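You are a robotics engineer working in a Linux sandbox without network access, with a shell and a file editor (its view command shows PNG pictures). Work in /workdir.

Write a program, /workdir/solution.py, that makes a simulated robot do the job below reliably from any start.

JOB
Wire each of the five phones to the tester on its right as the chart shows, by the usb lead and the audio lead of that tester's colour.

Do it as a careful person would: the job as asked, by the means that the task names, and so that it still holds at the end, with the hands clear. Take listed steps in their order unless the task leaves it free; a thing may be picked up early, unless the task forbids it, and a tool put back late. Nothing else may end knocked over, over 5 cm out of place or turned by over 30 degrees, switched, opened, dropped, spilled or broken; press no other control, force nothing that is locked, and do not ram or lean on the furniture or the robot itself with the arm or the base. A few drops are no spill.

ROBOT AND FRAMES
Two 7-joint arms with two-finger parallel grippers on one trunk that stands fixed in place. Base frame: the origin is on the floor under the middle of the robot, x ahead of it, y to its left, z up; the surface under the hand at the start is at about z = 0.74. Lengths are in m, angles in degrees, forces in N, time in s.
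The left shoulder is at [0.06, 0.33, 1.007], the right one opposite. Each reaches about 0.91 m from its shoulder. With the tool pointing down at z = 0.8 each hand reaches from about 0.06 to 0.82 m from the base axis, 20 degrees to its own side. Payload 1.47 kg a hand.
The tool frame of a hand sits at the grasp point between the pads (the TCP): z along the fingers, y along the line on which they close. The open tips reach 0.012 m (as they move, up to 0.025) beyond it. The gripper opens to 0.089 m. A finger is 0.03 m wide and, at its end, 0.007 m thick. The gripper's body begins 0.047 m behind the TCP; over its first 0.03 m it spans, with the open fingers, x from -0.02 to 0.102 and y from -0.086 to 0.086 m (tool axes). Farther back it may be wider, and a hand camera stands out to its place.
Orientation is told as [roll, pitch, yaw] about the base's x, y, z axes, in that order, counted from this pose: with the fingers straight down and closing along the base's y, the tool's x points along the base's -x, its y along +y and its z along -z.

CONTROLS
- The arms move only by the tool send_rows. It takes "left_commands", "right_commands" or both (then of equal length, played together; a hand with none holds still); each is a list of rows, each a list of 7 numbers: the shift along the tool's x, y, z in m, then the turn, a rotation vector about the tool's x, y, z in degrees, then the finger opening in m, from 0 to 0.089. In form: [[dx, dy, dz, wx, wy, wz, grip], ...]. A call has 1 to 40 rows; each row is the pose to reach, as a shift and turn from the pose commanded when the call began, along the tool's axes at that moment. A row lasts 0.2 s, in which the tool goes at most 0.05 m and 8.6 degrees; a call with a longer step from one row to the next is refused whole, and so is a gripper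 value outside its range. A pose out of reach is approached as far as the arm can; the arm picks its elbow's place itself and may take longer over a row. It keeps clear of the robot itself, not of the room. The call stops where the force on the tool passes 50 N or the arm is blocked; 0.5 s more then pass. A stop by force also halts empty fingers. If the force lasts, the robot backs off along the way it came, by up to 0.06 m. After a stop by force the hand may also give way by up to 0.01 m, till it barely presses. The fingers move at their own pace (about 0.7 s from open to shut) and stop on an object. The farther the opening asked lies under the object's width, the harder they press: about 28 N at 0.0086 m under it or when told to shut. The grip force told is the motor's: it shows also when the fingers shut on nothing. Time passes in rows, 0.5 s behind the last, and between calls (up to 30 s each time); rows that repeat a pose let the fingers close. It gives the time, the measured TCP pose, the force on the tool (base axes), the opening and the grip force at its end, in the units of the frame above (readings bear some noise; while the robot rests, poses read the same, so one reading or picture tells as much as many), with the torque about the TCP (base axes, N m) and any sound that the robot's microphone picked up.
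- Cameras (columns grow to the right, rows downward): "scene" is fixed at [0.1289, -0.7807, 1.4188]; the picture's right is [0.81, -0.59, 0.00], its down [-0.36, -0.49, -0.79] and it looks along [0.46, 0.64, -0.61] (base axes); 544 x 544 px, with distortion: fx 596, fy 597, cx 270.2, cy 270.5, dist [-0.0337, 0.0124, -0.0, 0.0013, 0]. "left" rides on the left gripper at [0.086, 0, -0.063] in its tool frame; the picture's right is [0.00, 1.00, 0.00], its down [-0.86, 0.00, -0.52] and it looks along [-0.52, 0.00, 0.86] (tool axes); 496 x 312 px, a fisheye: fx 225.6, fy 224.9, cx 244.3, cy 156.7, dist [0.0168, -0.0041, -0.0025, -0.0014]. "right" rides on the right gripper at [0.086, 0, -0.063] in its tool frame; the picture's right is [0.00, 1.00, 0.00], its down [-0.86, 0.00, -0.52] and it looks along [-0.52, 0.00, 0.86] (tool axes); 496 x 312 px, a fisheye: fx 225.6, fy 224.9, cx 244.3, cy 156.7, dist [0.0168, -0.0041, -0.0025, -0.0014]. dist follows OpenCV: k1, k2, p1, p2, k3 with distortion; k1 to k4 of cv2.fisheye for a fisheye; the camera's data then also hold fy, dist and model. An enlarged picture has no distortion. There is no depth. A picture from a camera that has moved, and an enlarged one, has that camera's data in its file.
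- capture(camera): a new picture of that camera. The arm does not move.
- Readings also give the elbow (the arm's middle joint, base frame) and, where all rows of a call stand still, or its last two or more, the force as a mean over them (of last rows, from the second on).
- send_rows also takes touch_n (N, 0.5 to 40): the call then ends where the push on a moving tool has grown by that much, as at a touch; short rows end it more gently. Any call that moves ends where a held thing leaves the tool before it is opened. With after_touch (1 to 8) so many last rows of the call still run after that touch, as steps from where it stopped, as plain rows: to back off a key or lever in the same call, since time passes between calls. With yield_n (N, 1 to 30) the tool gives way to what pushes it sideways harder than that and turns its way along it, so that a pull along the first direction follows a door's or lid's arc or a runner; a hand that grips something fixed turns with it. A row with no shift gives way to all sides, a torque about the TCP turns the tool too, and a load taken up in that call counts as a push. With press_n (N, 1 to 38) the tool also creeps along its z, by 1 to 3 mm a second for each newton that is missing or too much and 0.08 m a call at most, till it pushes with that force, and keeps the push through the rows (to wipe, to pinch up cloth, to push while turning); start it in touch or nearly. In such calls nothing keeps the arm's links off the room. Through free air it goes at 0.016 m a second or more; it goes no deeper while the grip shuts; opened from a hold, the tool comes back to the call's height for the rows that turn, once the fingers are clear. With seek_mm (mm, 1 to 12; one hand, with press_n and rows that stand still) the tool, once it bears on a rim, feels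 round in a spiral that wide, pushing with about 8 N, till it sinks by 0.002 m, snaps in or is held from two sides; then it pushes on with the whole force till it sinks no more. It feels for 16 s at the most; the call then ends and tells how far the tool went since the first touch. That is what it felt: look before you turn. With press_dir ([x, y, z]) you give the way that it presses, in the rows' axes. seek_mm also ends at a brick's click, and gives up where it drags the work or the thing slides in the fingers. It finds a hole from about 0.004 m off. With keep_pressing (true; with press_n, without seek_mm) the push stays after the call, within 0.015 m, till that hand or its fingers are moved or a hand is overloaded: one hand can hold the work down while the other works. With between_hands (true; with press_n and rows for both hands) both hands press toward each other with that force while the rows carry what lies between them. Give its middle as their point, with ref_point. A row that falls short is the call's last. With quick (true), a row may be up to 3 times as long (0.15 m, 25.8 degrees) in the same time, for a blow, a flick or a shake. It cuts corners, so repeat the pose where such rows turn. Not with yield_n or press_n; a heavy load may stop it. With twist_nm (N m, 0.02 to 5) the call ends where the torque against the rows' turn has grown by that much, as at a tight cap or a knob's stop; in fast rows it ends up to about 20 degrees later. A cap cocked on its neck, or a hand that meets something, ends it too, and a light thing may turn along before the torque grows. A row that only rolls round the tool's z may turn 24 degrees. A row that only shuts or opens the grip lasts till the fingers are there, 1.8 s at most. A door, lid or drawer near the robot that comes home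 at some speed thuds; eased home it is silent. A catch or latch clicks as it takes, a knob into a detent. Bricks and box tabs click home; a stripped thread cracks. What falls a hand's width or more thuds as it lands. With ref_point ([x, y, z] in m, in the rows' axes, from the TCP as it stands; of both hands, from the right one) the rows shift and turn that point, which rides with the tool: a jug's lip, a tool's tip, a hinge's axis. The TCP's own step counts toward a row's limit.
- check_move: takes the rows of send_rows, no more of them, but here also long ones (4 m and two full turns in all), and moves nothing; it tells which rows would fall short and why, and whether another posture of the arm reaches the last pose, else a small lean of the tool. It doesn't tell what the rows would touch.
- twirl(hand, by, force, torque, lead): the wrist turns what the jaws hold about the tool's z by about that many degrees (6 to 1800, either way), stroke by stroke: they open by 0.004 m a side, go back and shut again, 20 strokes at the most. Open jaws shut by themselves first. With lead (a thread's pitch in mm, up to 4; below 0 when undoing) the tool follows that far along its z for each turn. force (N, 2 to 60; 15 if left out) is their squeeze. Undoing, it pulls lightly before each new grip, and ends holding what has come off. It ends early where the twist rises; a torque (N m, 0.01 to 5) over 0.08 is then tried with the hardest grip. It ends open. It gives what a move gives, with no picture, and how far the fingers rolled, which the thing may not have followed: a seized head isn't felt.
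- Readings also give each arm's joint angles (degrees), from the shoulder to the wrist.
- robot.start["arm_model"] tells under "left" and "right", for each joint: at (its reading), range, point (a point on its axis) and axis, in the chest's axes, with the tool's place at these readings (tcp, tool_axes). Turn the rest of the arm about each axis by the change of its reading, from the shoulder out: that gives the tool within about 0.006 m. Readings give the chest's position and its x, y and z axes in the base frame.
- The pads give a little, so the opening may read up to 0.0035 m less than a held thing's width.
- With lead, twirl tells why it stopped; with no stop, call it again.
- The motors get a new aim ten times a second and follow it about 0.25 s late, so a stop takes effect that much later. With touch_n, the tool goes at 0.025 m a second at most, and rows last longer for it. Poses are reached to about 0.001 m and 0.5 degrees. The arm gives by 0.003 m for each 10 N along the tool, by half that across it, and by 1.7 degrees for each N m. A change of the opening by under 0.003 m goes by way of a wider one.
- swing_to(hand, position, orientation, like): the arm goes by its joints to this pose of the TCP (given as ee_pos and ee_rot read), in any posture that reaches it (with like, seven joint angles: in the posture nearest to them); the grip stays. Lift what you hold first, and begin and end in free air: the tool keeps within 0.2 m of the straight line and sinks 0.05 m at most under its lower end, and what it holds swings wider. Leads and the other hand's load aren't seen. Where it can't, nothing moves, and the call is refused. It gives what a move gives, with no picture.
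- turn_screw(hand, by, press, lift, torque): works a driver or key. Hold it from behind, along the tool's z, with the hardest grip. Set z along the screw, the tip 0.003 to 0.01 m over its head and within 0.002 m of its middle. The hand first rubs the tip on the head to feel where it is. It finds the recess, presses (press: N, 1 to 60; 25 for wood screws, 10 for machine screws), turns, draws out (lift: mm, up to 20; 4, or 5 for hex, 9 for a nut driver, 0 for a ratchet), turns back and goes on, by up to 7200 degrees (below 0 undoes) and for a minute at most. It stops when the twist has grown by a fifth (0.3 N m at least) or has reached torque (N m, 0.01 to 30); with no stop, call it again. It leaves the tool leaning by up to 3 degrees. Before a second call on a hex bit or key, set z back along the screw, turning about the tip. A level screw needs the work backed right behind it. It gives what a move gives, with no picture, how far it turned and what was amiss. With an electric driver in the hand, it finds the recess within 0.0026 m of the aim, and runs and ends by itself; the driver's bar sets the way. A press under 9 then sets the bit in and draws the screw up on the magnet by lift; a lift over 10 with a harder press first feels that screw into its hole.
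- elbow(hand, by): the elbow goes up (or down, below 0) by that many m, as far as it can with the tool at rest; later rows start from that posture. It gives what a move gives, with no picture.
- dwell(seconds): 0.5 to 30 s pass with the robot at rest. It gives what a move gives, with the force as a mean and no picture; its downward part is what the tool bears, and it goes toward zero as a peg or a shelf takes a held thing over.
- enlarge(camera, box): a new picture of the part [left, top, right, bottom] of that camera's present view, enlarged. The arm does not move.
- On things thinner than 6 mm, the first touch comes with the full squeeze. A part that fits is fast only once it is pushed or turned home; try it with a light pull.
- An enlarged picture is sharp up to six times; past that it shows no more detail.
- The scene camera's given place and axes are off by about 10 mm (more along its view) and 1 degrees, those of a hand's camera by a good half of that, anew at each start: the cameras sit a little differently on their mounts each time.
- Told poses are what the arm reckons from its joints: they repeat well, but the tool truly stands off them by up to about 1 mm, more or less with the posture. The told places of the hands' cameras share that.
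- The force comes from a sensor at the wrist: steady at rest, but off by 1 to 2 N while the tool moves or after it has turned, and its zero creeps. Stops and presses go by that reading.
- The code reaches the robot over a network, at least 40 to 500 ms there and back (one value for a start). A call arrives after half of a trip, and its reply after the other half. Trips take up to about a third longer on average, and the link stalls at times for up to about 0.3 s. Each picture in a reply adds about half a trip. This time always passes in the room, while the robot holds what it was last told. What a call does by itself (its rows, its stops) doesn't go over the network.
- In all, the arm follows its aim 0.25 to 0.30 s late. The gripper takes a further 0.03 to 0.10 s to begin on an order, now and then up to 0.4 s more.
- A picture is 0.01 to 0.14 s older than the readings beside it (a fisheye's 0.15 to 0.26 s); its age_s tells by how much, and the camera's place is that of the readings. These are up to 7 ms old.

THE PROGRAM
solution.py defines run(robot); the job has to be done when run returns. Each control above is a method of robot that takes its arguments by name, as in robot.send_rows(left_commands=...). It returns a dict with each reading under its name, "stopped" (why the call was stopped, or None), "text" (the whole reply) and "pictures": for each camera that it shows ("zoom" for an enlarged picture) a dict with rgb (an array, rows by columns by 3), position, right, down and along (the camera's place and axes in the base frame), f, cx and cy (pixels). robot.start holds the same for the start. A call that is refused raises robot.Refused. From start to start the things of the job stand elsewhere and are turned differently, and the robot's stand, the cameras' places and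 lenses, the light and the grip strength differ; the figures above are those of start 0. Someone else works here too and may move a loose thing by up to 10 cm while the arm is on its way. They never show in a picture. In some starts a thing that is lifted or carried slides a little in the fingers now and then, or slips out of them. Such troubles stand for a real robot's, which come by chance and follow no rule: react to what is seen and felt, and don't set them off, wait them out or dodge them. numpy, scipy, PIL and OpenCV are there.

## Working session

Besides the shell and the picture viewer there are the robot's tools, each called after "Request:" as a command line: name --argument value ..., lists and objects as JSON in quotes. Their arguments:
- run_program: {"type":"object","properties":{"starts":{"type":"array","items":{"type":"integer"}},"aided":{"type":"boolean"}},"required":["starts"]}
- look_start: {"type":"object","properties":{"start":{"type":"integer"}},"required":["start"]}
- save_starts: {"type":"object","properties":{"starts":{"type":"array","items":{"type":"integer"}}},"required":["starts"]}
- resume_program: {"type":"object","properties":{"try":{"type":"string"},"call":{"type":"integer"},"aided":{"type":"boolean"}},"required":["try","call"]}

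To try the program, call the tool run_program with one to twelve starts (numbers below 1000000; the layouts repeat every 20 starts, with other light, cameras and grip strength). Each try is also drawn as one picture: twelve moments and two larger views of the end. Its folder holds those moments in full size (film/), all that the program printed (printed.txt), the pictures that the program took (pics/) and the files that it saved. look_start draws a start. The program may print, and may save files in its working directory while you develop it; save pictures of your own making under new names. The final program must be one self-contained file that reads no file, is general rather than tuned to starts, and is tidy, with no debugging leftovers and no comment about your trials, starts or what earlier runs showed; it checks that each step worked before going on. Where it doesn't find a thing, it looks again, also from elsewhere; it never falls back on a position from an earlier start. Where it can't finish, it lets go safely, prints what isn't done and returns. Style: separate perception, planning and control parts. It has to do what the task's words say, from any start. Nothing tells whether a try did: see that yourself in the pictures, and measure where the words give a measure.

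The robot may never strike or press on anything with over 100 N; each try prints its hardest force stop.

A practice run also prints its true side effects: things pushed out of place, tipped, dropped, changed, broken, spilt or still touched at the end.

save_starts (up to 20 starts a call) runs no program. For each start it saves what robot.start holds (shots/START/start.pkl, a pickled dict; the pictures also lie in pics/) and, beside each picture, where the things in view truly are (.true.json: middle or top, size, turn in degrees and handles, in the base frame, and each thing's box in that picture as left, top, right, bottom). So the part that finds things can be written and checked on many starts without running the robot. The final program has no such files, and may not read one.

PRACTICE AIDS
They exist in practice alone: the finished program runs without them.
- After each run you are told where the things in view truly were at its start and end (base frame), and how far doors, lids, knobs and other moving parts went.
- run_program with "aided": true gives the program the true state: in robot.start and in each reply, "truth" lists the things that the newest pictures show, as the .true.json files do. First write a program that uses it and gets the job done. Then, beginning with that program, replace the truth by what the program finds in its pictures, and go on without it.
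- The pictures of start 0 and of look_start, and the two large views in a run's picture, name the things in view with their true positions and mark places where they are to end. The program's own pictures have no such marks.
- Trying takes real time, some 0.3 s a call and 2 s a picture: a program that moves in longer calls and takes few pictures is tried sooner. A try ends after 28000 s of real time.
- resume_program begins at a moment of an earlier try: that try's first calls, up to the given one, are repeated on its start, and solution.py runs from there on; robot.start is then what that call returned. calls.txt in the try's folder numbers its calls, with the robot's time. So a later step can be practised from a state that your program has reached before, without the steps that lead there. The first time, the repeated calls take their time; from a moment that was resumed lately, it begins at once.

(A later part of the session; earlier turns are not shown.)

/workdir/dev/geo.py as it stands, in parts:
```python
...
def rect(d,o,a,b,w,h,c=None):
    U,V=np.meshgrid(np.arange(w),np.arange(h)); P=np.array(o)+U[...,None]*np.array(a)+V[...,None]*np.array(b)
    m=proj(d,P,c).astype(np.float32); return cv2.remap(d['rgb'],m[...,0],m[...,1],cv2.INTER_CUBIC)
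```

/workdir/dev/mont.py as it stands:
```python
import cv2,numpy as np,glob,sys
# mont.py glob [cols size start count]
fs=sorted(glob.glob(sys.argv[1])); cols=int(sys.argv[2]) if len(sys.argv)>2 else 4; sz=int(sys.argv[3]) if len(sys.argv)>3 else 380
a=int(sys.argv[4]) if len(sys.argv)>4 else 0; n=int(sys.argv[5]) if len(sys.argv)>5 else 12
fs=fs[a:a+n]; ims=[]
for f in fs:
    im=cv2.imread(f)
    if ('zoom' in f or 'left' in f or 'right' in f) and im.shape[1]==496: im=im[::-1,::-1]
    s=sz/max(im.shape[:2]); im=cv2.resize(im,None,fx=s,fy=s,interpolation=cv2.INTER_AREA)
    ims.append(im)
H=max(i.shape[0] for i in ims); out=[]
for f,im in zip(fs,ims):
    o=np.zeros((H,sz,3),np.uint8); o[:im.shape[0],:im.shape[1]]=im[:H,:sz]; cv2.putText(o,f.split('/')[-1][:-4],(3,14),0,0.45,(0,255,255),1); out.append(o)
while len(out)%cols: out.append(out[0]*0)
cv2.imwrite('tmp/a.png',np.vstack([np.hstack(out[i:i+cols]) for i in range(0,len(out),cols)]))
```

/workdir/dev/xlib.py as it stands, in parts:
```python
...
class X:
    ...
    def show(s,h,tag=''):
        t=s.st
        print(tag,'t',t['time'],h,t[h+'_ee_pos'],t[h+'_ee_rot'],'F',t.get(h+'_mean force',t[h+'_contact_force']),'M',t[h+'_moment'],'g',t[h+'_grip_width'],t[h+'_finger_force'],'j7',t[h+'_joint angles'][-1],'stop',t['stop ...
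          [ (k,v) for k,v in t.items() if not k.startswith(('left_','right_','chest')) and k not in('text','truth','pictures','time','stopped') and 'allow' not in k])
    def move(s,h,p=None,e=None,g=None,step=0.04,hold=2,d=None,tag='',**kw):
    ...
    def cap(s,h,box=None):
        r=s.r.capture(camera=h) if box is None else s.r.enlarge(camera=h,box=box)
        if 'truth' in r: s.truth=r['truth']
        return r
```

View /workdir/tmp/a.png

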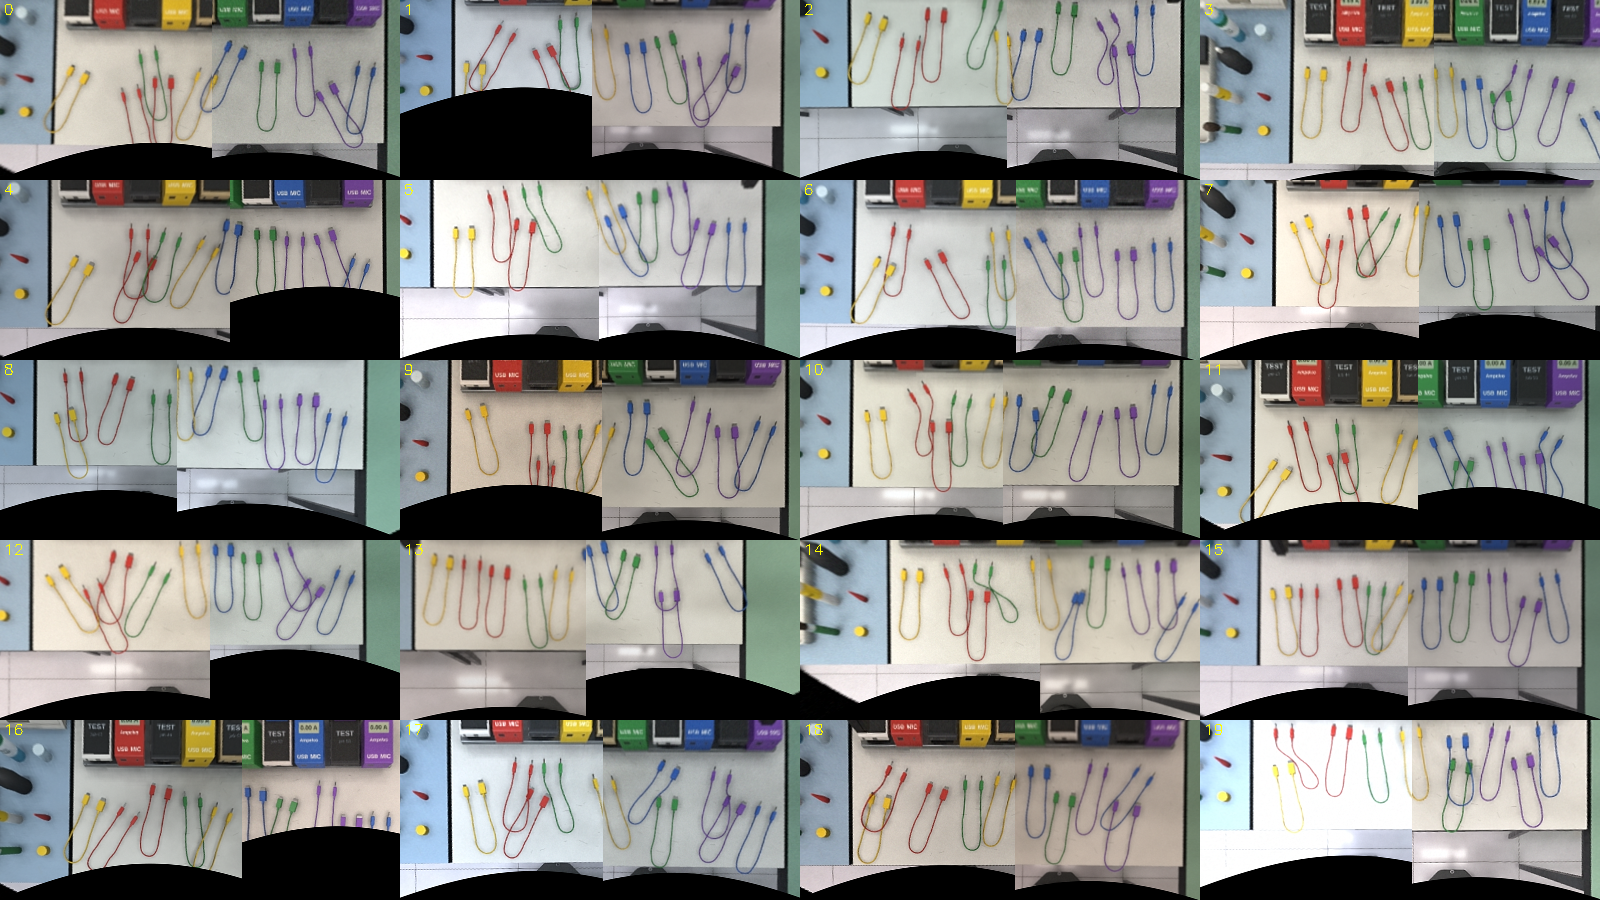

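```bash
cd /workdir && sed -n '1,100p' dev/geo.py | grep -v '^def load' | grep -v 'json.load' | grep -v "cv2.imread" > tmp/geo_nl.py && cat > dev/e5.py <<'EOF'
def run(robot):
    x=X(robot); h='right'; c=np.array([5.5e-03,-1.9e-03,-4.0e-03,-1.5e-03,6.2e-03,8.4e-03])
    def look():
        r=x.cap('scene',[100,250,400,520])
        for t in x.truth:
            if 'green' in t['name'] and 'usb' in t['name']: print('   ',t['name'],t['centre'],t.get('yaw'),t.get('tilt'),t.get('foot_top_z'))
    x.move('left',[0.45,0.35,1.0],[0,0,0])
    x.move(h,[0.42,-0.16,0.92],[0,15,0])
    d=x.cap(h,[134,0,354,220])['pictures']['zoom']
    im=rect(d,[0.40,-0.12,0.7415],[0,-5e-4,0],[-5e-4,0,0],160,200,c).astype(int)
    m=(im[...,1]-np.maximum(im[...,0],im[...,2]))>20
    v,u=np.nonzero(m); k=v>v.max()-6
    p=np.array([0.40-v[k].mean()*5e-4,-0.12-u[k].mean()*5e-4,0]); print(p)
    x.move(h,p+[0,0,0.80],[0,0,-90],g=0.012)
    x.move(h,p+[0,0,0.7667],step=0.01)
    x.cap(h,[184,180,304,300])
    x.move(h,g=0.0,hold=3,tag='grip')
    x.cap(h,[184,180,304,300])
    x.move(h,d=[0,0,0.1],step=0.02); look()
    x.move(h,d=[0,0,0.11],step=0.02); look()
    x.move(h,[0.575,-0.04,0.98],step=0.02,hold=5); look()
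    x.move(h,[0.575,-0.04,0.94],step=0.01); look()
    L=0.175
    for a in (15,30,45,60,75,90):
        a=np.radians(a)
        x.move(h,[0.585-L*np.sin(a),-0.04,0.77+L*np.cos(a)],step=0.02,hold=0); look()
    x.move(h,g=0.012,hold=2); x.move(h,d=[0,0,0.1]); look()
    x.move(h,[0.47,-0.04,0.92],[0,15,0],g=0.089)
    x.cap(h,[134,0,354,220])
EOF
cat dev/xlib.py tmp/geo_nl.py dev/e5.py > solution.py
```

```text
(no output)
```

Request:
run_program --starts '[0]' --aided true

```text
start 0: the program ran to its end; ended at 44 s after 33 calls; force stops 0; side effects: none; picture: runs/006_start0/film.png
truly, at the start (base frame, m): red charging lead middle [0.37, 0.101, 0.743]; red small usb plug middle [0.468, 0.123, 0.744], turned -90.0 degrees; red wide usb plug middle [0.468, 0.081, 0.744], turned -90.0 degrees; red audio lead middle [0.34, 0.16, 0.742]; red audio plug middle [0.433, 0.205, 0.744], turned -76.0 degrees; red audio plug middle [0.443, 0.164, 0.744], turned -76.0 degrees; yellow charging lead middle [0.398, 0.369, 0.742]; yellow small usb plug middle [0.495, 0.345, 0.744], turned -116.0 degrees; yellow wide usb plug middle [0.477, 0.307, 0.744], turned -116.0 degrees; yellow audio lead middle [0.387, 0.027, 0.742]; yellow audio plug middle [0.489, 0.011, 0.744], turned -110.0 degrees; yellow audio plug middle [0.474, -0.029, 0.744], turned -109.0 degrees; green charging lead middle [0.405, -0.165, 0.742]; green small usb plug middle [0.504, -0.15, 0.744], turned -93.0 degrees; green wide usb plug middle [0.501, -0.192, 0.744], turned -93.0 degrees; green audio lead middle [0.44, 0.123, 0.742]
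truly, at the end (base frame, m): red charging lead middle [0.37, 0.101, 0.743]; red small usb plug middle [0.468, 0.123, 0.744], turned -90.0 degrees; red wide usb plug middle [0.468, 0.081, 0.744], turned -90.0 degrees; red audio lead middle [0.34, 0.16, 0.742]; red audio plug middle [0.433, 0.205, 0.744], turned -76.0 degrees; red audio plug middle [0.443, 0.164, 0.744], turned -76.0 degrees; yellow charging lead middle [0.398, 0.369, 0.742]; yellow small usb plug middle [0.495, 0.345, 0.744], turned -116.0 degrees; yellow wide usb plug middle [0.477, 0.307, 0.744], turned -116.0 degrees; yellow audio lead middle [0.387, 0.027, 0.742]; yellow audio plug middle [0.489, 0.011, 0.744], turned -110.0 degrees; yellow audio plug middle [0.474, -0.029, 0.744], turned -109.0 degrees; green charging lead middle [0.47, -0.039, 0.745]; green small usb plug middle [0.567, -0.001, 0.744], turned -93.0 degrees; green wide usb plug middle [0.566, -0.082, 0.745], turned -90.0 degrees; green audio lead middle [0.44, 0.123, 0.742]
 0.793] -90.0 5 [0.771, 0.816]
 t 25.0 right [0.5751, -0.0403, 0.9409] [0.3, -0.1, -90.0] F [0.74, -0.68, 1.92] M [0.1, 0.09, 0.0] g 0.0011 27.9 j7 -73.3 stop None []
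    green small usb plug [0.575, -0.004, 0.759] -89.0 17 [0.739, 0.779]
    green wide usb plug [0.584, -0.08, 0.761] -95.0 21 [0.739, 0.783]
 t 26.5 right [0.5395, -0.0408, 0.939] [0.3, 0.0, -89.9] F [0.5, -0.6, 1.8] M [0.07, 0.08, 0.0] g 0.0011 27.9 j7 -70.8 stop None []
    green small usb plug [0.57, -0.005, 0.759] -89.0 2 [0.74, 0.779]
    green wide usb plug [0.576, -0.079, 0.762] -95.0 0 [0.74, 0.784]
 t 28.2 right [0.4969, -0.0396, 0.9215] [0.3, 0.0, -89.9] F [0.8, -0.8, 2.1] M [0.12, 0.15, 0.0] g 0.0011 27.8 j7 -66.1 stop None []
    green small usb plug [0.566, -0.002, 0.759] -89.0 13 [0.739, 0.78]
    green wide usb plug [0.566, -0.079, 0.756] -93.0 45 [0.737, 0.775]
 t 30.1 right [0.4604, -0.0399, 0.8938] [0.2, 0.0, -89.9] F [0.6, -0.8, 1.8] M [0.13, 0.12, -0.01] g 0.0011 28.1 j7 -62.0 stop None []
    green small usb plug [0.552, -0.003, 0.749] -100.0 63 [0.737, 0.761]
    green wide usb plug [0.56, -0.08, 0.752] -102.0 64 [0.737, 0.768]
 t 31.8 right [0.4329, -0.0396, 0.8575] [0.2, 0.0, -89.9] F [0.5, -0.8, 2.0] M [0.11, 0.1, 0.0] g 0.0011 28.3 j7 -60.2 stop None []
    green small usb plug [0.553, -0.002, 0.745] -99.0 82 [0.739, 0.752]
    green wide usb plug [0.559, -0.082, 0.746] -92.0 80 [0.738, 0.754]
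 t 33.7 right [0.416, -0.0398, 0.8151] [0.2, 0.0, -89.9] F [0.8, -0.9, 2.0] M [0.14, 0.14, 0.0] g 0.0011 27.6 j7 -62.7 stop None []
    green small usb plug [0.562, -0.002, 0.744] -96.0 88 [0.74, 0.749]
    green wide usb plug [0.559, -0.082, 0.744] -92.0 90 [0.74, 0.749]
 t 35.4 right [0.4104, -0.0399, 0.77] [0.2, 0.0, -89.9] F [0.5, -0.6, 1.9] M [0.1, 0.09, 0.0] g 0.0011 27.8 j7 -67.1 stop None []
    green small usb plug [0.566, -0.001, 0.745] -96.0 85 [0.739, 0.751]
    green wide usb plug [0.564, -0.082, 0.744] -91.0 89 [0.74, 0.749]
 t 37.2 right [0.4103, -0.04, 0.7699] [0.2, 0.0, -89.9] F [0.52, -0.61, 1.93] M [0.08, 0.06, 0.0] g 0.0122 0.0 j7 -67.2 stop None []
 t 39.0 right [0.4102, -0.0408, 0.8703] [0.2, 0.1, -89.9] F [0.47, -1.2, 1.98] M [0.13, 0.14, -0.01] g 0.0122 0.0 j7 -54.6 stop None []
    green small usb plug [0.567, -0.001, 0.744] -93.0 90 [0.74, 0.747]
    green wide usb plug [0.566, -0.082, 0.745] -90.0 88 [0.74, 0.749]
 t 43.1 right [0.4706, -0.0401, 0.9203] [0.0, 14.9, 0.0] F [-0.28, -0.06, 0.92] M [-0.02, -0.06, 0.0] g 0.0889 0.0 j7 -159.6 stop None []
```

```bash
cd /workdir && cut -c1-150 runs/006_start0/printed.txt | head -12 ; python3 dev/mont.py 'runs/006_start0/pics/*zoom.png' 5 310 0 15
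```

```text
 t 2.3 left [0.4501, 0.3498, 0.9999] [0.0, 0.0, 0.0] F [0.1, 0.62, -0.24] M [0.0, -0.01, 0.0] g 0.0889 0.1 j7 -175.4 stop None []
 t 4.3 right [0.4199, -0.1604, 0.9198] [0.0, 15.0, 0.1] F [0.15, 0.54, 0.41] M [-0.02, -0.07, 0.0] g 0.0889 0.0 j7 -161.6 stop None []
[ 0.3364899  -0.16161616  0.        ]
 t 8.4 right [0.3368, -0.1617, 0.7998] [0.3, 0.1, -89.9] F [0.82, -0.41, 1.64] M [0.06, 0.13, 0.0] g 0.0122 0.1 j7 -48.0 stop None []
 t 10.4 right [0.3366, -0.1617, 0.7673] [0.2, 0.1, -89.9] F [0.82, -0.74, 3.1] M [0.06, 0.12, -0.01] g 0.0122 0.0 j7 -56.1 stop None []
grip t 12.4 right [0.3369, -0.1616, 0.7668] [0.2, 0.1, -89.9] F [1.28, -0.64, 2.97] M [0.04, 0.13, 0.0] g 0.0011 27.3 j7 -56.4 stop None []
 t 15.0 right [0.3363, -0.1616, 0.8669] [0.2, 0.1, -89.9] F [0.57, -0.85, 2.23] M [0.08, 0.12, -0.01] g 0.0011 27.8 j7 -42.6 stop None []
    green small usb plug [0.462, -0.139, 0.748] -98.0 67 [0.737, 0.759]
    green wide usb plug [0.456, -0.196, 0.748] -88.0 74 [0.738, 0.758]
 t 17.6 right [0.3361, -0.1619, 0.9767] [0.2, 0.1, -90.0] F [0.4, -0.96, 1.75] M [0.16, 0.11, 0.0] g 0.0011 28.7 j7 -41.5 stop None []
    green small usb plug [0.303, -0.128, 0.794] -87.0 14 [0.774, 0.813]
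    green wide usb plug [0.356, -0.197, 0.793] -87.0 6 [0.77, 0.815]
```

View /workdir/tmp/a.png

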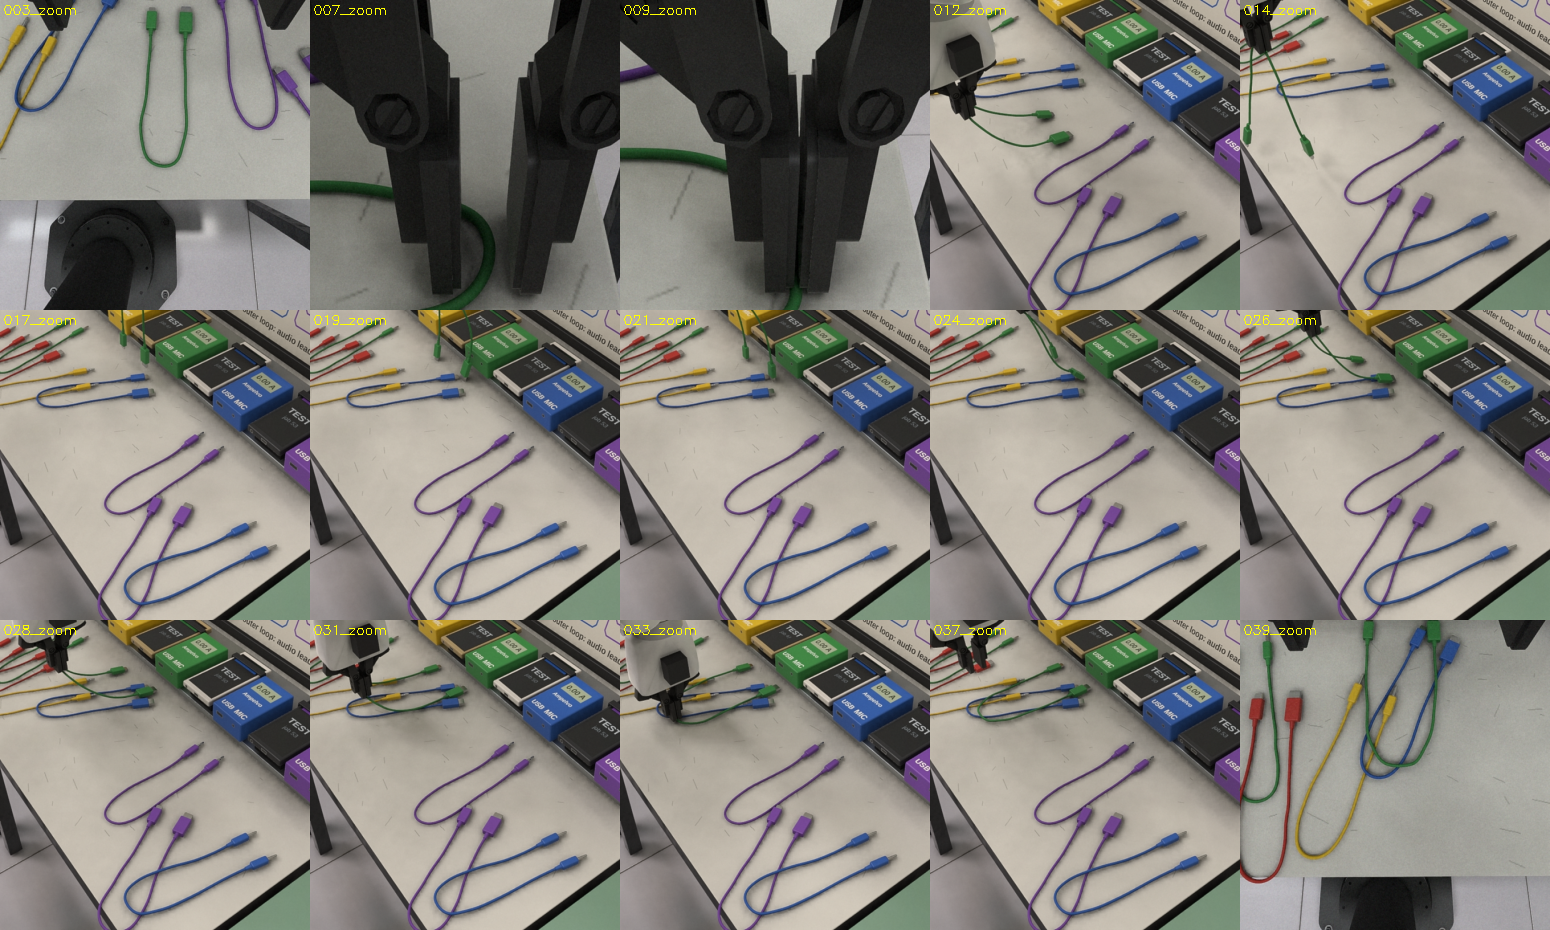

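```bash
cd /workdir && cat > dev/e6.py <<'EOF'
def run(robot):
    x=X(robot); h='right'
    x.move('left',[0.45,0.35,1.0],[0,0,0])
    log=open('log.txt','w')
    def trial(cen,yaw,back,tipoff,sy,pitch=0):
        a=np.radians(yaw); u=np.array([np.cos(a),np.sin(a),0])
        p=np.array([*cen,0])-back*u
        x.move(h,p+[0,0,0.81],[0,pitch,yaw],g=0.022)
        x.move(h,p+[0,0,0.767],step=0.01)
        x.move(h,g=0.0,hold=3,tag='grip'); z0=x.st[h+'_ee_pos'][2]
        print('GRIP',x.st[h+'_grip_width'],file=log)
        x.move(h,d=[0,0,0.05],step=0.02)
        X0=0.602-tipoff
        x.move(h,[X0-0.012,sy,0.815],[0,pitch,0])
        for dy,dz,seek in [(0,0,0),(1.5,0,0),(-1.5,0,0),(0,1.5,0),(0,-1.5,0),(2.5,0,0),(0,2.5,0),(0,-2.5,0),(2.5,1.5,4),(-1,-3,4)]:
            x.move(h,[X0-0.004,sy+dy/1000,z0+0.0315+dz/1000],[0,pitch,0],step=0.005)
            x.cap(h,[214,200,284,300])
            t0=x.st['time']; p0=np.array(x.st[h+'_ee_pos'])
            pd=[float(v) for v in x.cmd[h][1].T@[1,0,0]]
            kw=dict(press_n=16,press_dir=pd)
            if seek: kw['seek_mm']=seek
            x.move(h,hold=9,tag='press',**kw)
            p1=np.array(x.st[h+'_ee_pos'])
            print((dy,dz,seek),'at',np.round((p0-[X0,sy,z0+0.0315])*1000,1),'to',np.round((p1-[X0,sy,z0+0.0315])*1000,1),x.st[h+'_contact_force'],x.st.get('heard'),round(x.st['time']-t0,1),x.st['stopped'],[l for l in x.st['text'].split('\n') if not l.startswith(('left','right','chest','time'))],file=log)
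            if dy==0 and dz==0:
                for i in range(8):
                    x.move(h,d=[-0.001,0,0]); print('   pull',x.st[h+'_ee_pos'][0],x.st[h+'_mean force'],x.st.get('heard'),file=log)
            x.move(h,[X0-0.005,p1[1],p1[2]],step=0.004)
        x.move(h,[X0-0.02,sy,0.82]); x.move(h,p+[0,0,0.81],[0,pitch,yaw]); x.move(h,p+[0,0,0.768],step=0.01); x.move(h,g=0.022); x.move(h,d=[0,0,0.05])
    trial((0.504,-0.150),-3,0.006,0.025,-0.1677)
    trial((0.474,-0.029),-19,0.009,0.032,-0.1001)
    print('.'*10)
EOF
cat dev/xlib.py dev/e6.py | sed "s/        print(tag,'t'/        if 0: print(tag,'t'/" > solution.py
```

```text
(no output)
```

Request:
run_program --starts '[0]'

```text
start 0: the program ran to its end; ended at 230 s after 117 calls; force stops 0; side effects: none; picture: runs/007_start0/film.png
truly, at the start (base frame, m): red charging lead middle [0.37, 0.101, 0.743]; red small usb plug middle [0.468, 0.123, 0.744], turned -90.0 degrees; red wide usb plug middle [0.468, 0.081, 0.744], turned -90.0 degrees; red audio lead middle [0.34, 0.16, 0.742]; red audio plug middle [0.433, 0.205, 0.744], turned -76.0 degrees; red audio plug middle [0.443, 0.164, 0.744], turned -76.0 degrees; yellow charging lead middle [0.398, 0.369, 0.742]; yellow small usb plug middle [0.495, 0.345, 0.744], turned -116.0 degrees; yellow wide usb plug middle [0.477, 0.307, 0.744], turned -116.0 degrees; yellow audio lead middle [0.387, 0.027, 0.742]; yellow audio plug middle [0.489, 0.011, 0.744], turned -110.0 degrees; yellow audio plug middle [0.474, -0.029, 0.744], turned -109.0 degrees; green charging lead middle [0.405, -0.165, 0.742]; green small usb plug middle [0.504, -0.15, 0.744], turned -93.0 degrees; green wide usb plug middle [0.501, -0.192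, 0.744], turned -93.0 degrees; green audio lead middle [0.44, 0.123, 0.742]
truly, at the end (base frame, m): red charging lead middle [0.37, 0.101, 0.743]; red small usb plug middle [0.468, 0.123, 0.744], turned -90.0 degrees; red wide usb plug middle [0.468, 0.081, 0.744], turned -90.0 degrees; red audio lead middle [0.34, 0.16, 0.742]; red audio plug middle [0.433, 0.205, 0.744], turned -76.0 degrees; red audio plug middle [0.443, 0.164, 0.744], turned -76.0 degrees; yellow charging lead middle [0.398, 0.369, 0.742]; yellow small usb plug middle [0.495, 0.345, 0.744], turned -116.0 degrees; yellow wide usb plug middle [0.477, 0.307, 0.744], turned -116.0 degrees; yellow audio lead middle [0.428, -0.056, 0.744]; yellow audio plug middle [0.511, 0.014, 0.744], turned -51.0 degrees; yellow audio plug middle [0.507, -0.021, 0.745], turned -82.0 degrees; green charging lead middle [0.406, -0.159, 0.742]; green small usb plug middle [0.504, -0.15, 0.744], turned -94.0 degrees; green wide usb plug middle [0.502, -0.193, 0.744], turned -95.0 degrees; green audio lead middle [0.44, 0.123, 0.742]
..........
```

```bash
cd /workdir && cut -c1-330 runs/007_start0/log.txt
```

```text
GRIP 0.0122
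(0, 0, 0) at [-4.2  0.3  0.3] to [ 6.9 -0.1  0.7] [-16.5, -2.6, 8.8] snap 3.1 None ['heard: snap']
   pull 0.5839 [-13.05, -1.97, 7.37] None
   pull 0.5838 [-11.27, -2.38, 6.61] None
   pull 0.5838 [-9.64, -1.27, 5.29] None
   pull 0.5838 [-8.19, -1.76, 4.69] None
   pull 0.5837 [-4.77, -0.91, 3.42] None
   pull 0.5836 [-3.11, -1.34, 2.53] None
   pull 0.5836 [1.95, -1.04, -0.58] None
   pull 0.5834 [5.27, -0.42, -2.01] None
(1.5, 0, 0) at [ 4.  -0.3  0. ] to [ 7.1 -0.1  0.5] [-16.1, -5.2, 9.5] None 3.1 None []
(-1.5, 0, 0) at [ 5.8 -0.3  0.1] to [ 6.9 -0.4  0. ] [-16.8, -4.0, 9.9] None 3.1 None []
(0, 1.5, 0) at [ 5.9 -0.6 -0.4] to [ 7.4 -0.2 -0.1] [-16.0, -4.1, 7.7] None 3.1 None []
(0, -1.5, 0) at [ 4.2 -0.4 -0.5] to [ 7.  -0.1  0. ] [-16.5, -4.4, 9.5] None 3.1 None []
(2.5, 0, 0) at [ 5.1  0.  -0.7] to [ 7.   0.1 -0.4] [-16.2, -8.4, 9.7] None 3.1 None []
(0, 2.5, 0) at [ 5.3 -0.4 -0.6] to [ 7.3 -0.2  0. ] [-15.9, -6.3, 5.0] None 3.1 None []
(0, -2.5, 0) at [ 4.2 -0.3 -0.9] to [ 6.8 -0.3 -0.6] [-15.9, -7.4, 8.3] None 3.1 None []
(2.5, 1.5, 4) at [ 5.6 -0.2 -0.6] to [ 7.7 -3.2  0.8] [-10.5, -0.4, 0.7] None 17.6 None ['the right tool went since the first touch: [0.0011, -0.0034, 0.0009]']
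(-1, -3, 4) at [ 3.6 -1.1  0. ] to [10.2 -0.8  3.5] [-1.1, 0.4, 0.8] None 18.6 stopped in row 10 (right hand): it sank and bears again, or is held from two sides; the commanded pose is now the measured one ['the right tool went since the first touch: [0.0052, 0.0001, 0.0032]', 'stopped in row 10 (right hand): it sank and bears a
GRIP 0.0097
(0, 0, 0) at [-3.7  0.   0. ] to [14.4 -0.9  0.7] [-17.7, -4.6, 9.9] snap 3.1 None ['heard: snap']
   pull 0.5844 [-14.95, -3.47, 8.47] None
   pull 0.5844 [-13.96, -3.44, 8.13] None
   pull 0.5843 [-10.77, -2.85, 6.8] None
   pull 0.5842 [-9.32, -3.2, 6.11] None
   pull 0.5841 [-6.88, -2.25, 4.63] None
   pull 0.5841 [-4.14, -1.48, 3.01] None
   pull 0.584 [-3.81, -1.54, 2.8] None
   pull 0.584 [1.25, -0.67, -0.53] None
(1.5, 0, 0) at [ 2.  -0.7 -1. ] to [14.1 -0.9 -0.2] [-17.9, -9.1, 10.6] snap 3.2 None ['heard: snap']
(-1.5, 0, 0) at [ 2.1 -1.  -0.9] to [14.  -1.2 -0.1] [-15.8, -6.7, 8.3] snap 3.1 None ['heard: snap']
(0, 1.5, 0) at [ 3.  -0.9 -0.9] to [14.1 -0.9  0. ] [-15.5, -8.8, 6.3] snap 3.1 None ['heard: snap']
(0, -1.5, 0) at [ 2.6 -0.7 -0.6] to [13.9 -0.9 -0.3] [-17.6, -9.6, 8.9] snap 3.0 None ['heard: snap']
(2.5, 0, 0) at [ 2.7 -0.2 -0.6] to [13.8 -0.6 -0.6] [-13.9, -12.7, 8.0] snap 3.1 None ['heard: snap']
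(0, 2.5, 0) at [-0.1  7.9  2.9] to [0.6 8.8 1.1] [-16.3, -1.2, 4.0] None 3.2 None []
(0, -2.5, 0) at [ 3.8 -1.3 -0.5] to [14.2 -1.3 -0.1] [-17.0, -2.2, 6.5] snap 3.0 None ['heard: snap']
(2.5, 1.5, 4) at [ 1.9 -0.7 -0.6] to [14.7 -1.7  0.6] [-0.7, 0.6, 0.3] snap 7.0 stopped in row 10 (right hand): it sank and bears again, or is held from two sides; the commanded pose is now the measured one ['the right tool went since the first touch: [0.0067, -0.0009, 0.0009]', 'heard: snap', 'stopped in row 10 (right hand): it
(-1, -3, 4) at [-4.1 -0.8 -3. ] to [15.4 -0.6  0.6] [-0.9, 0.0, 0.9] snap 7.3 stopped in row 10 (right hand): it sank and bears again, or is held from two sides; the commanded pose is now the measured one ['the right tool went since the first touch: [0.0148, 0.0001, 0.0039]', 'heard: snap', 'stopped in row 10 (right hand): it sa
```

```bash
cd /workdir && cat > dev/e6.py <<'EOF'
def run(robot):
    x=X(robot); h='right'
    x.move('left',[0.45,0.35,1.0],[0,0,0])
    log=open('log.txt','w')
    def trial(cen,yaw,back,tipoff,sy,pitch=0):
        a=np.radians(yaw); u=np.array([np.cos(a),np.sin(a),0]); sp=np.sin(np.radians(-pitch))
        p=np.array([*cen,0])-(back+0.022*sp)*u
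        x.move(h,p+[0,0,0.81],[0,pitch,yaw],g=0.022)
        x.move(h,p+[0,0,0.775],step=0.01)
        x.move(h,p+[0,0,0.762],step=0.002,touch_n=2,hold=0); zt=x.st[h+'_ee_pos'][2]
        x.move(h,g=0.0,hold=3,tag='grip'); z0=x.st[h+'_ee_pos'][2]
        print('GRIP',x.st[h+'_grip_width'],zt,z0,file=log)
        x.move(h,d=[0,0,0.05],step=0.02)
        X0=0.602-tipoff-0.022*sp
        x.move(h,[X0-0.012,sy,0.815],[0,pitch,0])
        for dy,dz,seek in [(0,0,4),(1.5,0,0),(-1.5,0,0),(0,1.5,0),(0,-1.5,0),(2.5,1.5,4),(-1,-3,4),(-2,3,4)]:
            x.move(h,[X0-0.004,sy+dy/1000,z0+0.0318+dz/1000],[0,pitch,0],step=0.005)
            x.cap(h,[214,200,284,300])
            t0=x.st['time']; p0=np.array(x.st[h+'_ee_pos'])
            pd=[float(v) for v in x.cmd[h][1].T@[1,0,0]]
            if seek: x.move(h,hold=4,press_n=16,press_dir=pd,seek_mm=seek)
            else: x.move(h,d=[0.03,0,0],step=0.002,hold=0,touch_n=16)
            p1=np.array(x.st[h+'_ee_pos'])
            print((dy,dz,seek),'at',np.round((p0-[X0,sy,z0+0.0318])*1000,1),'to',np.round((p1-[X0,sy,z0+0.0318])*1000,1),x.st[h+'_contact_force'],x.st.get('heard'),round(x.st['time']-t0,1),(x.st['stopped'] or '')[30:70],file=log)
            if dy==0 and dz==0:
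                F=[]
                for i in range(7):
                    x.move(h,d=[-0.001,0,0]); F.append(x.st[h+'_mean force'][0])
                print('  pull',F,file=log)
            x.move(h,[X0-0.009,p1[1],p1[2]],step=0.003)
        x.move(h,[X0-0.02,sy,0.82]); x.move(h,p+[0,0,0.81],[0,pitch,yaw]); x.move(h,p+[0,0,z0+0.001],step=0.01); x.move(h,g=0.022); x.move(h,d=[0,0,0.05])
    trial((0.504,-0.150),-3,0.006,0.025,-0.1677)
    trial((0.502,-0.193),-5,0.008,0.030,-0.2264,-12)
    trial((0.474,-0.029),-19,0.009,0.032,-0.1001,-12)
    print('.'*10)
EOF
cat dev/xlib.py dev/e6.py | sed "s/        print(tag,'t'/        if 0: print(tag,'t'/" > solution.py
```

```text
(no output)
```

Request:
run_program --starts '[0]'

```text
start 0: the program ran to its end; ended at 349 s after 151 calls; force stops 0; side effects: none; picture: runs/008_start0/film.png
truly, at the start (base frame, m): red charging lead middle [0.37, 0.101, 0.743]; red small usb plug middle [0.468, 0.123, 0.744], turned -90.0 degrees; red wide usb plug middle [0.468, 0.081, 0.744], turned -90.0 degrees; red audio lead middle [0.34, 0.16, 0.742]; red audio plug middle [0.433, 0.205, 0.744], turned -76.0 degrees; red audio plug middle [0.443, 0.164, 0.744], turned -76.0 degrees; yellow charging lead middle [0.398, 0.369, 0.742]; yellow small usb plug middle [0.495, 0.345, 0.744], turned -116.0 degrees; yellow wide usb plug middle [0.477, 0.307, 0.744], turned -116.0 degrees; yellow audio lead middle [0.387, 0.027, 0.742]; yellow audio plug middle [0.489, 0.011, 0.744], turned -110.0 degrees; yellow audio plug middle [0.474, -0.029, 0.744], turned -109.0 degrees; green charging lead middle [0.405, -0.165, 0.742]; green small usb plug middle [0.504, -0.15, 0.744], turned -93.0 degrees; green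 wide usb plug middle [0.501, -0.192, 0.744], turned -93.0 degrees; green audio lead middle [0.44, 0.123, 0.742]
truly, at the end (base frame, m): red charging lead middle [0.37, 0.101, 0.743]; red small usb plug middle [0.468, 0.123, 0.744], turned -90.0 degrees; red wide usb plug middle [0.468, 0.081, 0.744], turned -90.0 degrees; red audio lead middle [0.34, 0.16, 0.742]; red audio plug middle [0.433, 0.205, 0.744], turned -76.0 degrees; red audio plug middle [0.443, 0.164, 0.744], turned -76.0 degrees; yellow charging lead middle [0.398, 0.369, 0.742]; yellow small usb plug middle [0.495, 0.345, 0.744], turned -116.0 degrees; yellow wide usb plug middle [0.477, 0.307, 0.744], turned -116.0 degrees; yellow audio lead middle [0.469, -0.074, 0.751]; yellow audio plug middle [0.522, 0.026, 0.744], turned -52.0 degrees; yellow audio plug middle [0.591, -0.101, 0.776], turned -90.0 degrees; green charging lead middle [0.411, -0.163, 0.742]; green small usb plug middle [0.514, -0.138, 0.744], turned -82.0 degrees; green wide usb plug middle [0.502, -0.193, 0.744], turned -94.0 degrees; green audio lead middle [0.44, 0.123, 0.742]
..........
```

```bash
cd /workdir && cut -c1-200 runs/008_start0/log.txt; ls runs/008_start0/pics/*zoom.png | awk 'NR%8==1||NR%8==0||NR%8==6' | xargs -I{} cp {} tmp/; python3 dev/mont.py 'tmp/*zoom.png' 5 300 0 10; rm tmp/*zoom.png
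```

```text
GRIP 0.0122 0.7665 0.7665
(0, 0, 4) at [-5.   0.  -0.2] to [7.8 0.1 1.2] [0.0, -0.3, -0.1] snap 4.0  it sank and bears again, or is held fro
  pull [-0.34, 2.64, 4.55, 7.14, 7.53, 7.46, 7.6]
(1.5, 0, 0) at [-3.4  1.7  0.3] to [ 0.7  2.2 -1.3] [-2.0, 0.4, -0.9] None 2.6  the force on the tool changed by as muc
(-1.5, 0, 0) at [-3.  -1.7  1.5] to [ 7.1 -1.   0.7] [-2.7, 0.5, 1.1] snap 3.2 : the force on the tool changed by as mu
(0, 1.5, 0) at [-3.7 -1.5  1.6] to [ 7.2 -0.8  1. ] [-0.8, -0.1, -0.8] snap 3.3 : the force on the tool changed by as mu
(0, -1.5, 0) at [-3.5 -0.4 -0.6] to [7.2 0.  0.7] [-2.5, 0.1, 2.4] snap 3.1 : the force on the tool changed by as mu
(2.5, 1.5, 4) at [-4.3  2.1  0.5] to [ 7.7 -0.8  0.5] [-0.7, -0.4, -0.9] snap 7.8  it sank and bears again, or is held fro
(-1, -3, 4) at [-3.3 -0.8 -3.7] to [ 8.3 -1.  -0.2] [-1.6, -0.3, 1.1] snap 6.7  it sank and bears again, or is held fro
(-2, 3, 4) at [-4.5 -1.8  2.9] to [ 8.3 -0.6  0.5] [-0.3, -0.5, -0.6] snap 6.1  it sank and bears again, or is held fro
GRIP 0.0158 0.7688 0.7688
(0, 0, 4) at [-3.4 -0.5 -0.3] to [ 9.6 -1.3  1.6] [-1.7, -0.3, 0.4] snap 6.5  it sank and bears again, or is held fro
  pull [0.94, 3.61, 7.09, 8.12, 8.1, 8.15, 8.12]
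(1.5, 0, 0) at [-4.1  1.5 -0.2] to [-0.3  2.  -0.9] [-1.8, -0.1, -0.6] None 2.8  the force on the tool changed by as muc
(-1.5, 0, 0) at [-3.3 -2.4  0.7] to [ 8.5 -1.2  0.4] [-2.8, 0.7, 0.0] snap 3.5 : the force on the tool changed by as mu
(0, 1.5, 0) at [-3.5 -0.3  2.2] to [ 8.7 -0.6  1. ] [-1.5, 0.1, -1.0] snap 3.5 : the force on the tool changed by as mu
(0, -1.5, 0) at [-3.2  0.  -0.2] to [ 8.7 -0.5 -0. ] [-0.9, -0.8, 0.1] snap 3.3 : the force on the tool changed by as mu
(2.5, 1.5, 4) at [-3.6  3.   1.1] to [ 9.6 -1.3  2.3] [-1.5, 0.4, -0.3] snap 7.3  it sank and bears again, or is held fro
(-1, -3, 4) at [-3.8 -0.8 -3.7] to [ 0.2  6.7 -6.2] [-4.7, 1.0, -0.5] None 7.5 
(-2, 3, 4) at [-0.9 -3.6  5.2] to [10.9 -0.6  4.1] [-1.7, -0.2, 0.4] snap 9.7  it sank and bears again, or is held fro
GRIP 0.0097 0.7715 0.7718
(0, 0, 4) at [-5.1 -0.3  0.1] to [16.3  0.9 -0. ] [-1.1, -0.1, -1.2] snap 17.2  it sank and bears again, or is held fro
  pull [2.62, 4.09, 6.99, 7.49, 8.65, 9.63, 10.03]
(1.5, 0, 0) at [-4.5  1.3  0.6] to [ 2.9  2.3 -2.9] [-0.9, 0.1, 0.1] None 3.1 : the force on the tool changed by as mu
(-1.5, 0, 0) at [-3.4 -2.1 -0. ] to [16.4 -1.1 -1.3] [-0.3, 0.4, -2.5] snap 4.3 : the force on the tool changed by as mu
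(0, 1.5, 0) at [-3.7 -0.7  2.9] to [16.6 -1.1  0.2] [1.0, 0.4, -4.4] snap 4.4 : the force on the tool changed by as mu
(0, -1.5, 0) at [-4.1  0.  -1.5] to [17.9  0.8  0.4] [-0.9, -0.2, 2.9] None 4.3 : the force on the tool changed by as mu
(2.5, 1.5, 4) at [-3.5  1.2 -0.7] to [76.5  3.3 12.9] [0.0, -0.1, 0.5] None 19.8 
(-1, -3, 4) at [-4.2  0.1 -2.8] to [18.8  0.   2.1] [-0.5, 0.4, 2.0] None 5.3  it sank and bears again, or is held fro
(-2, 3, 4) at [-3.9 -1.9  2.2] to [17.8 -1.7  3.2] [-8.6, 6.3, -1.1] None 18.9 
```

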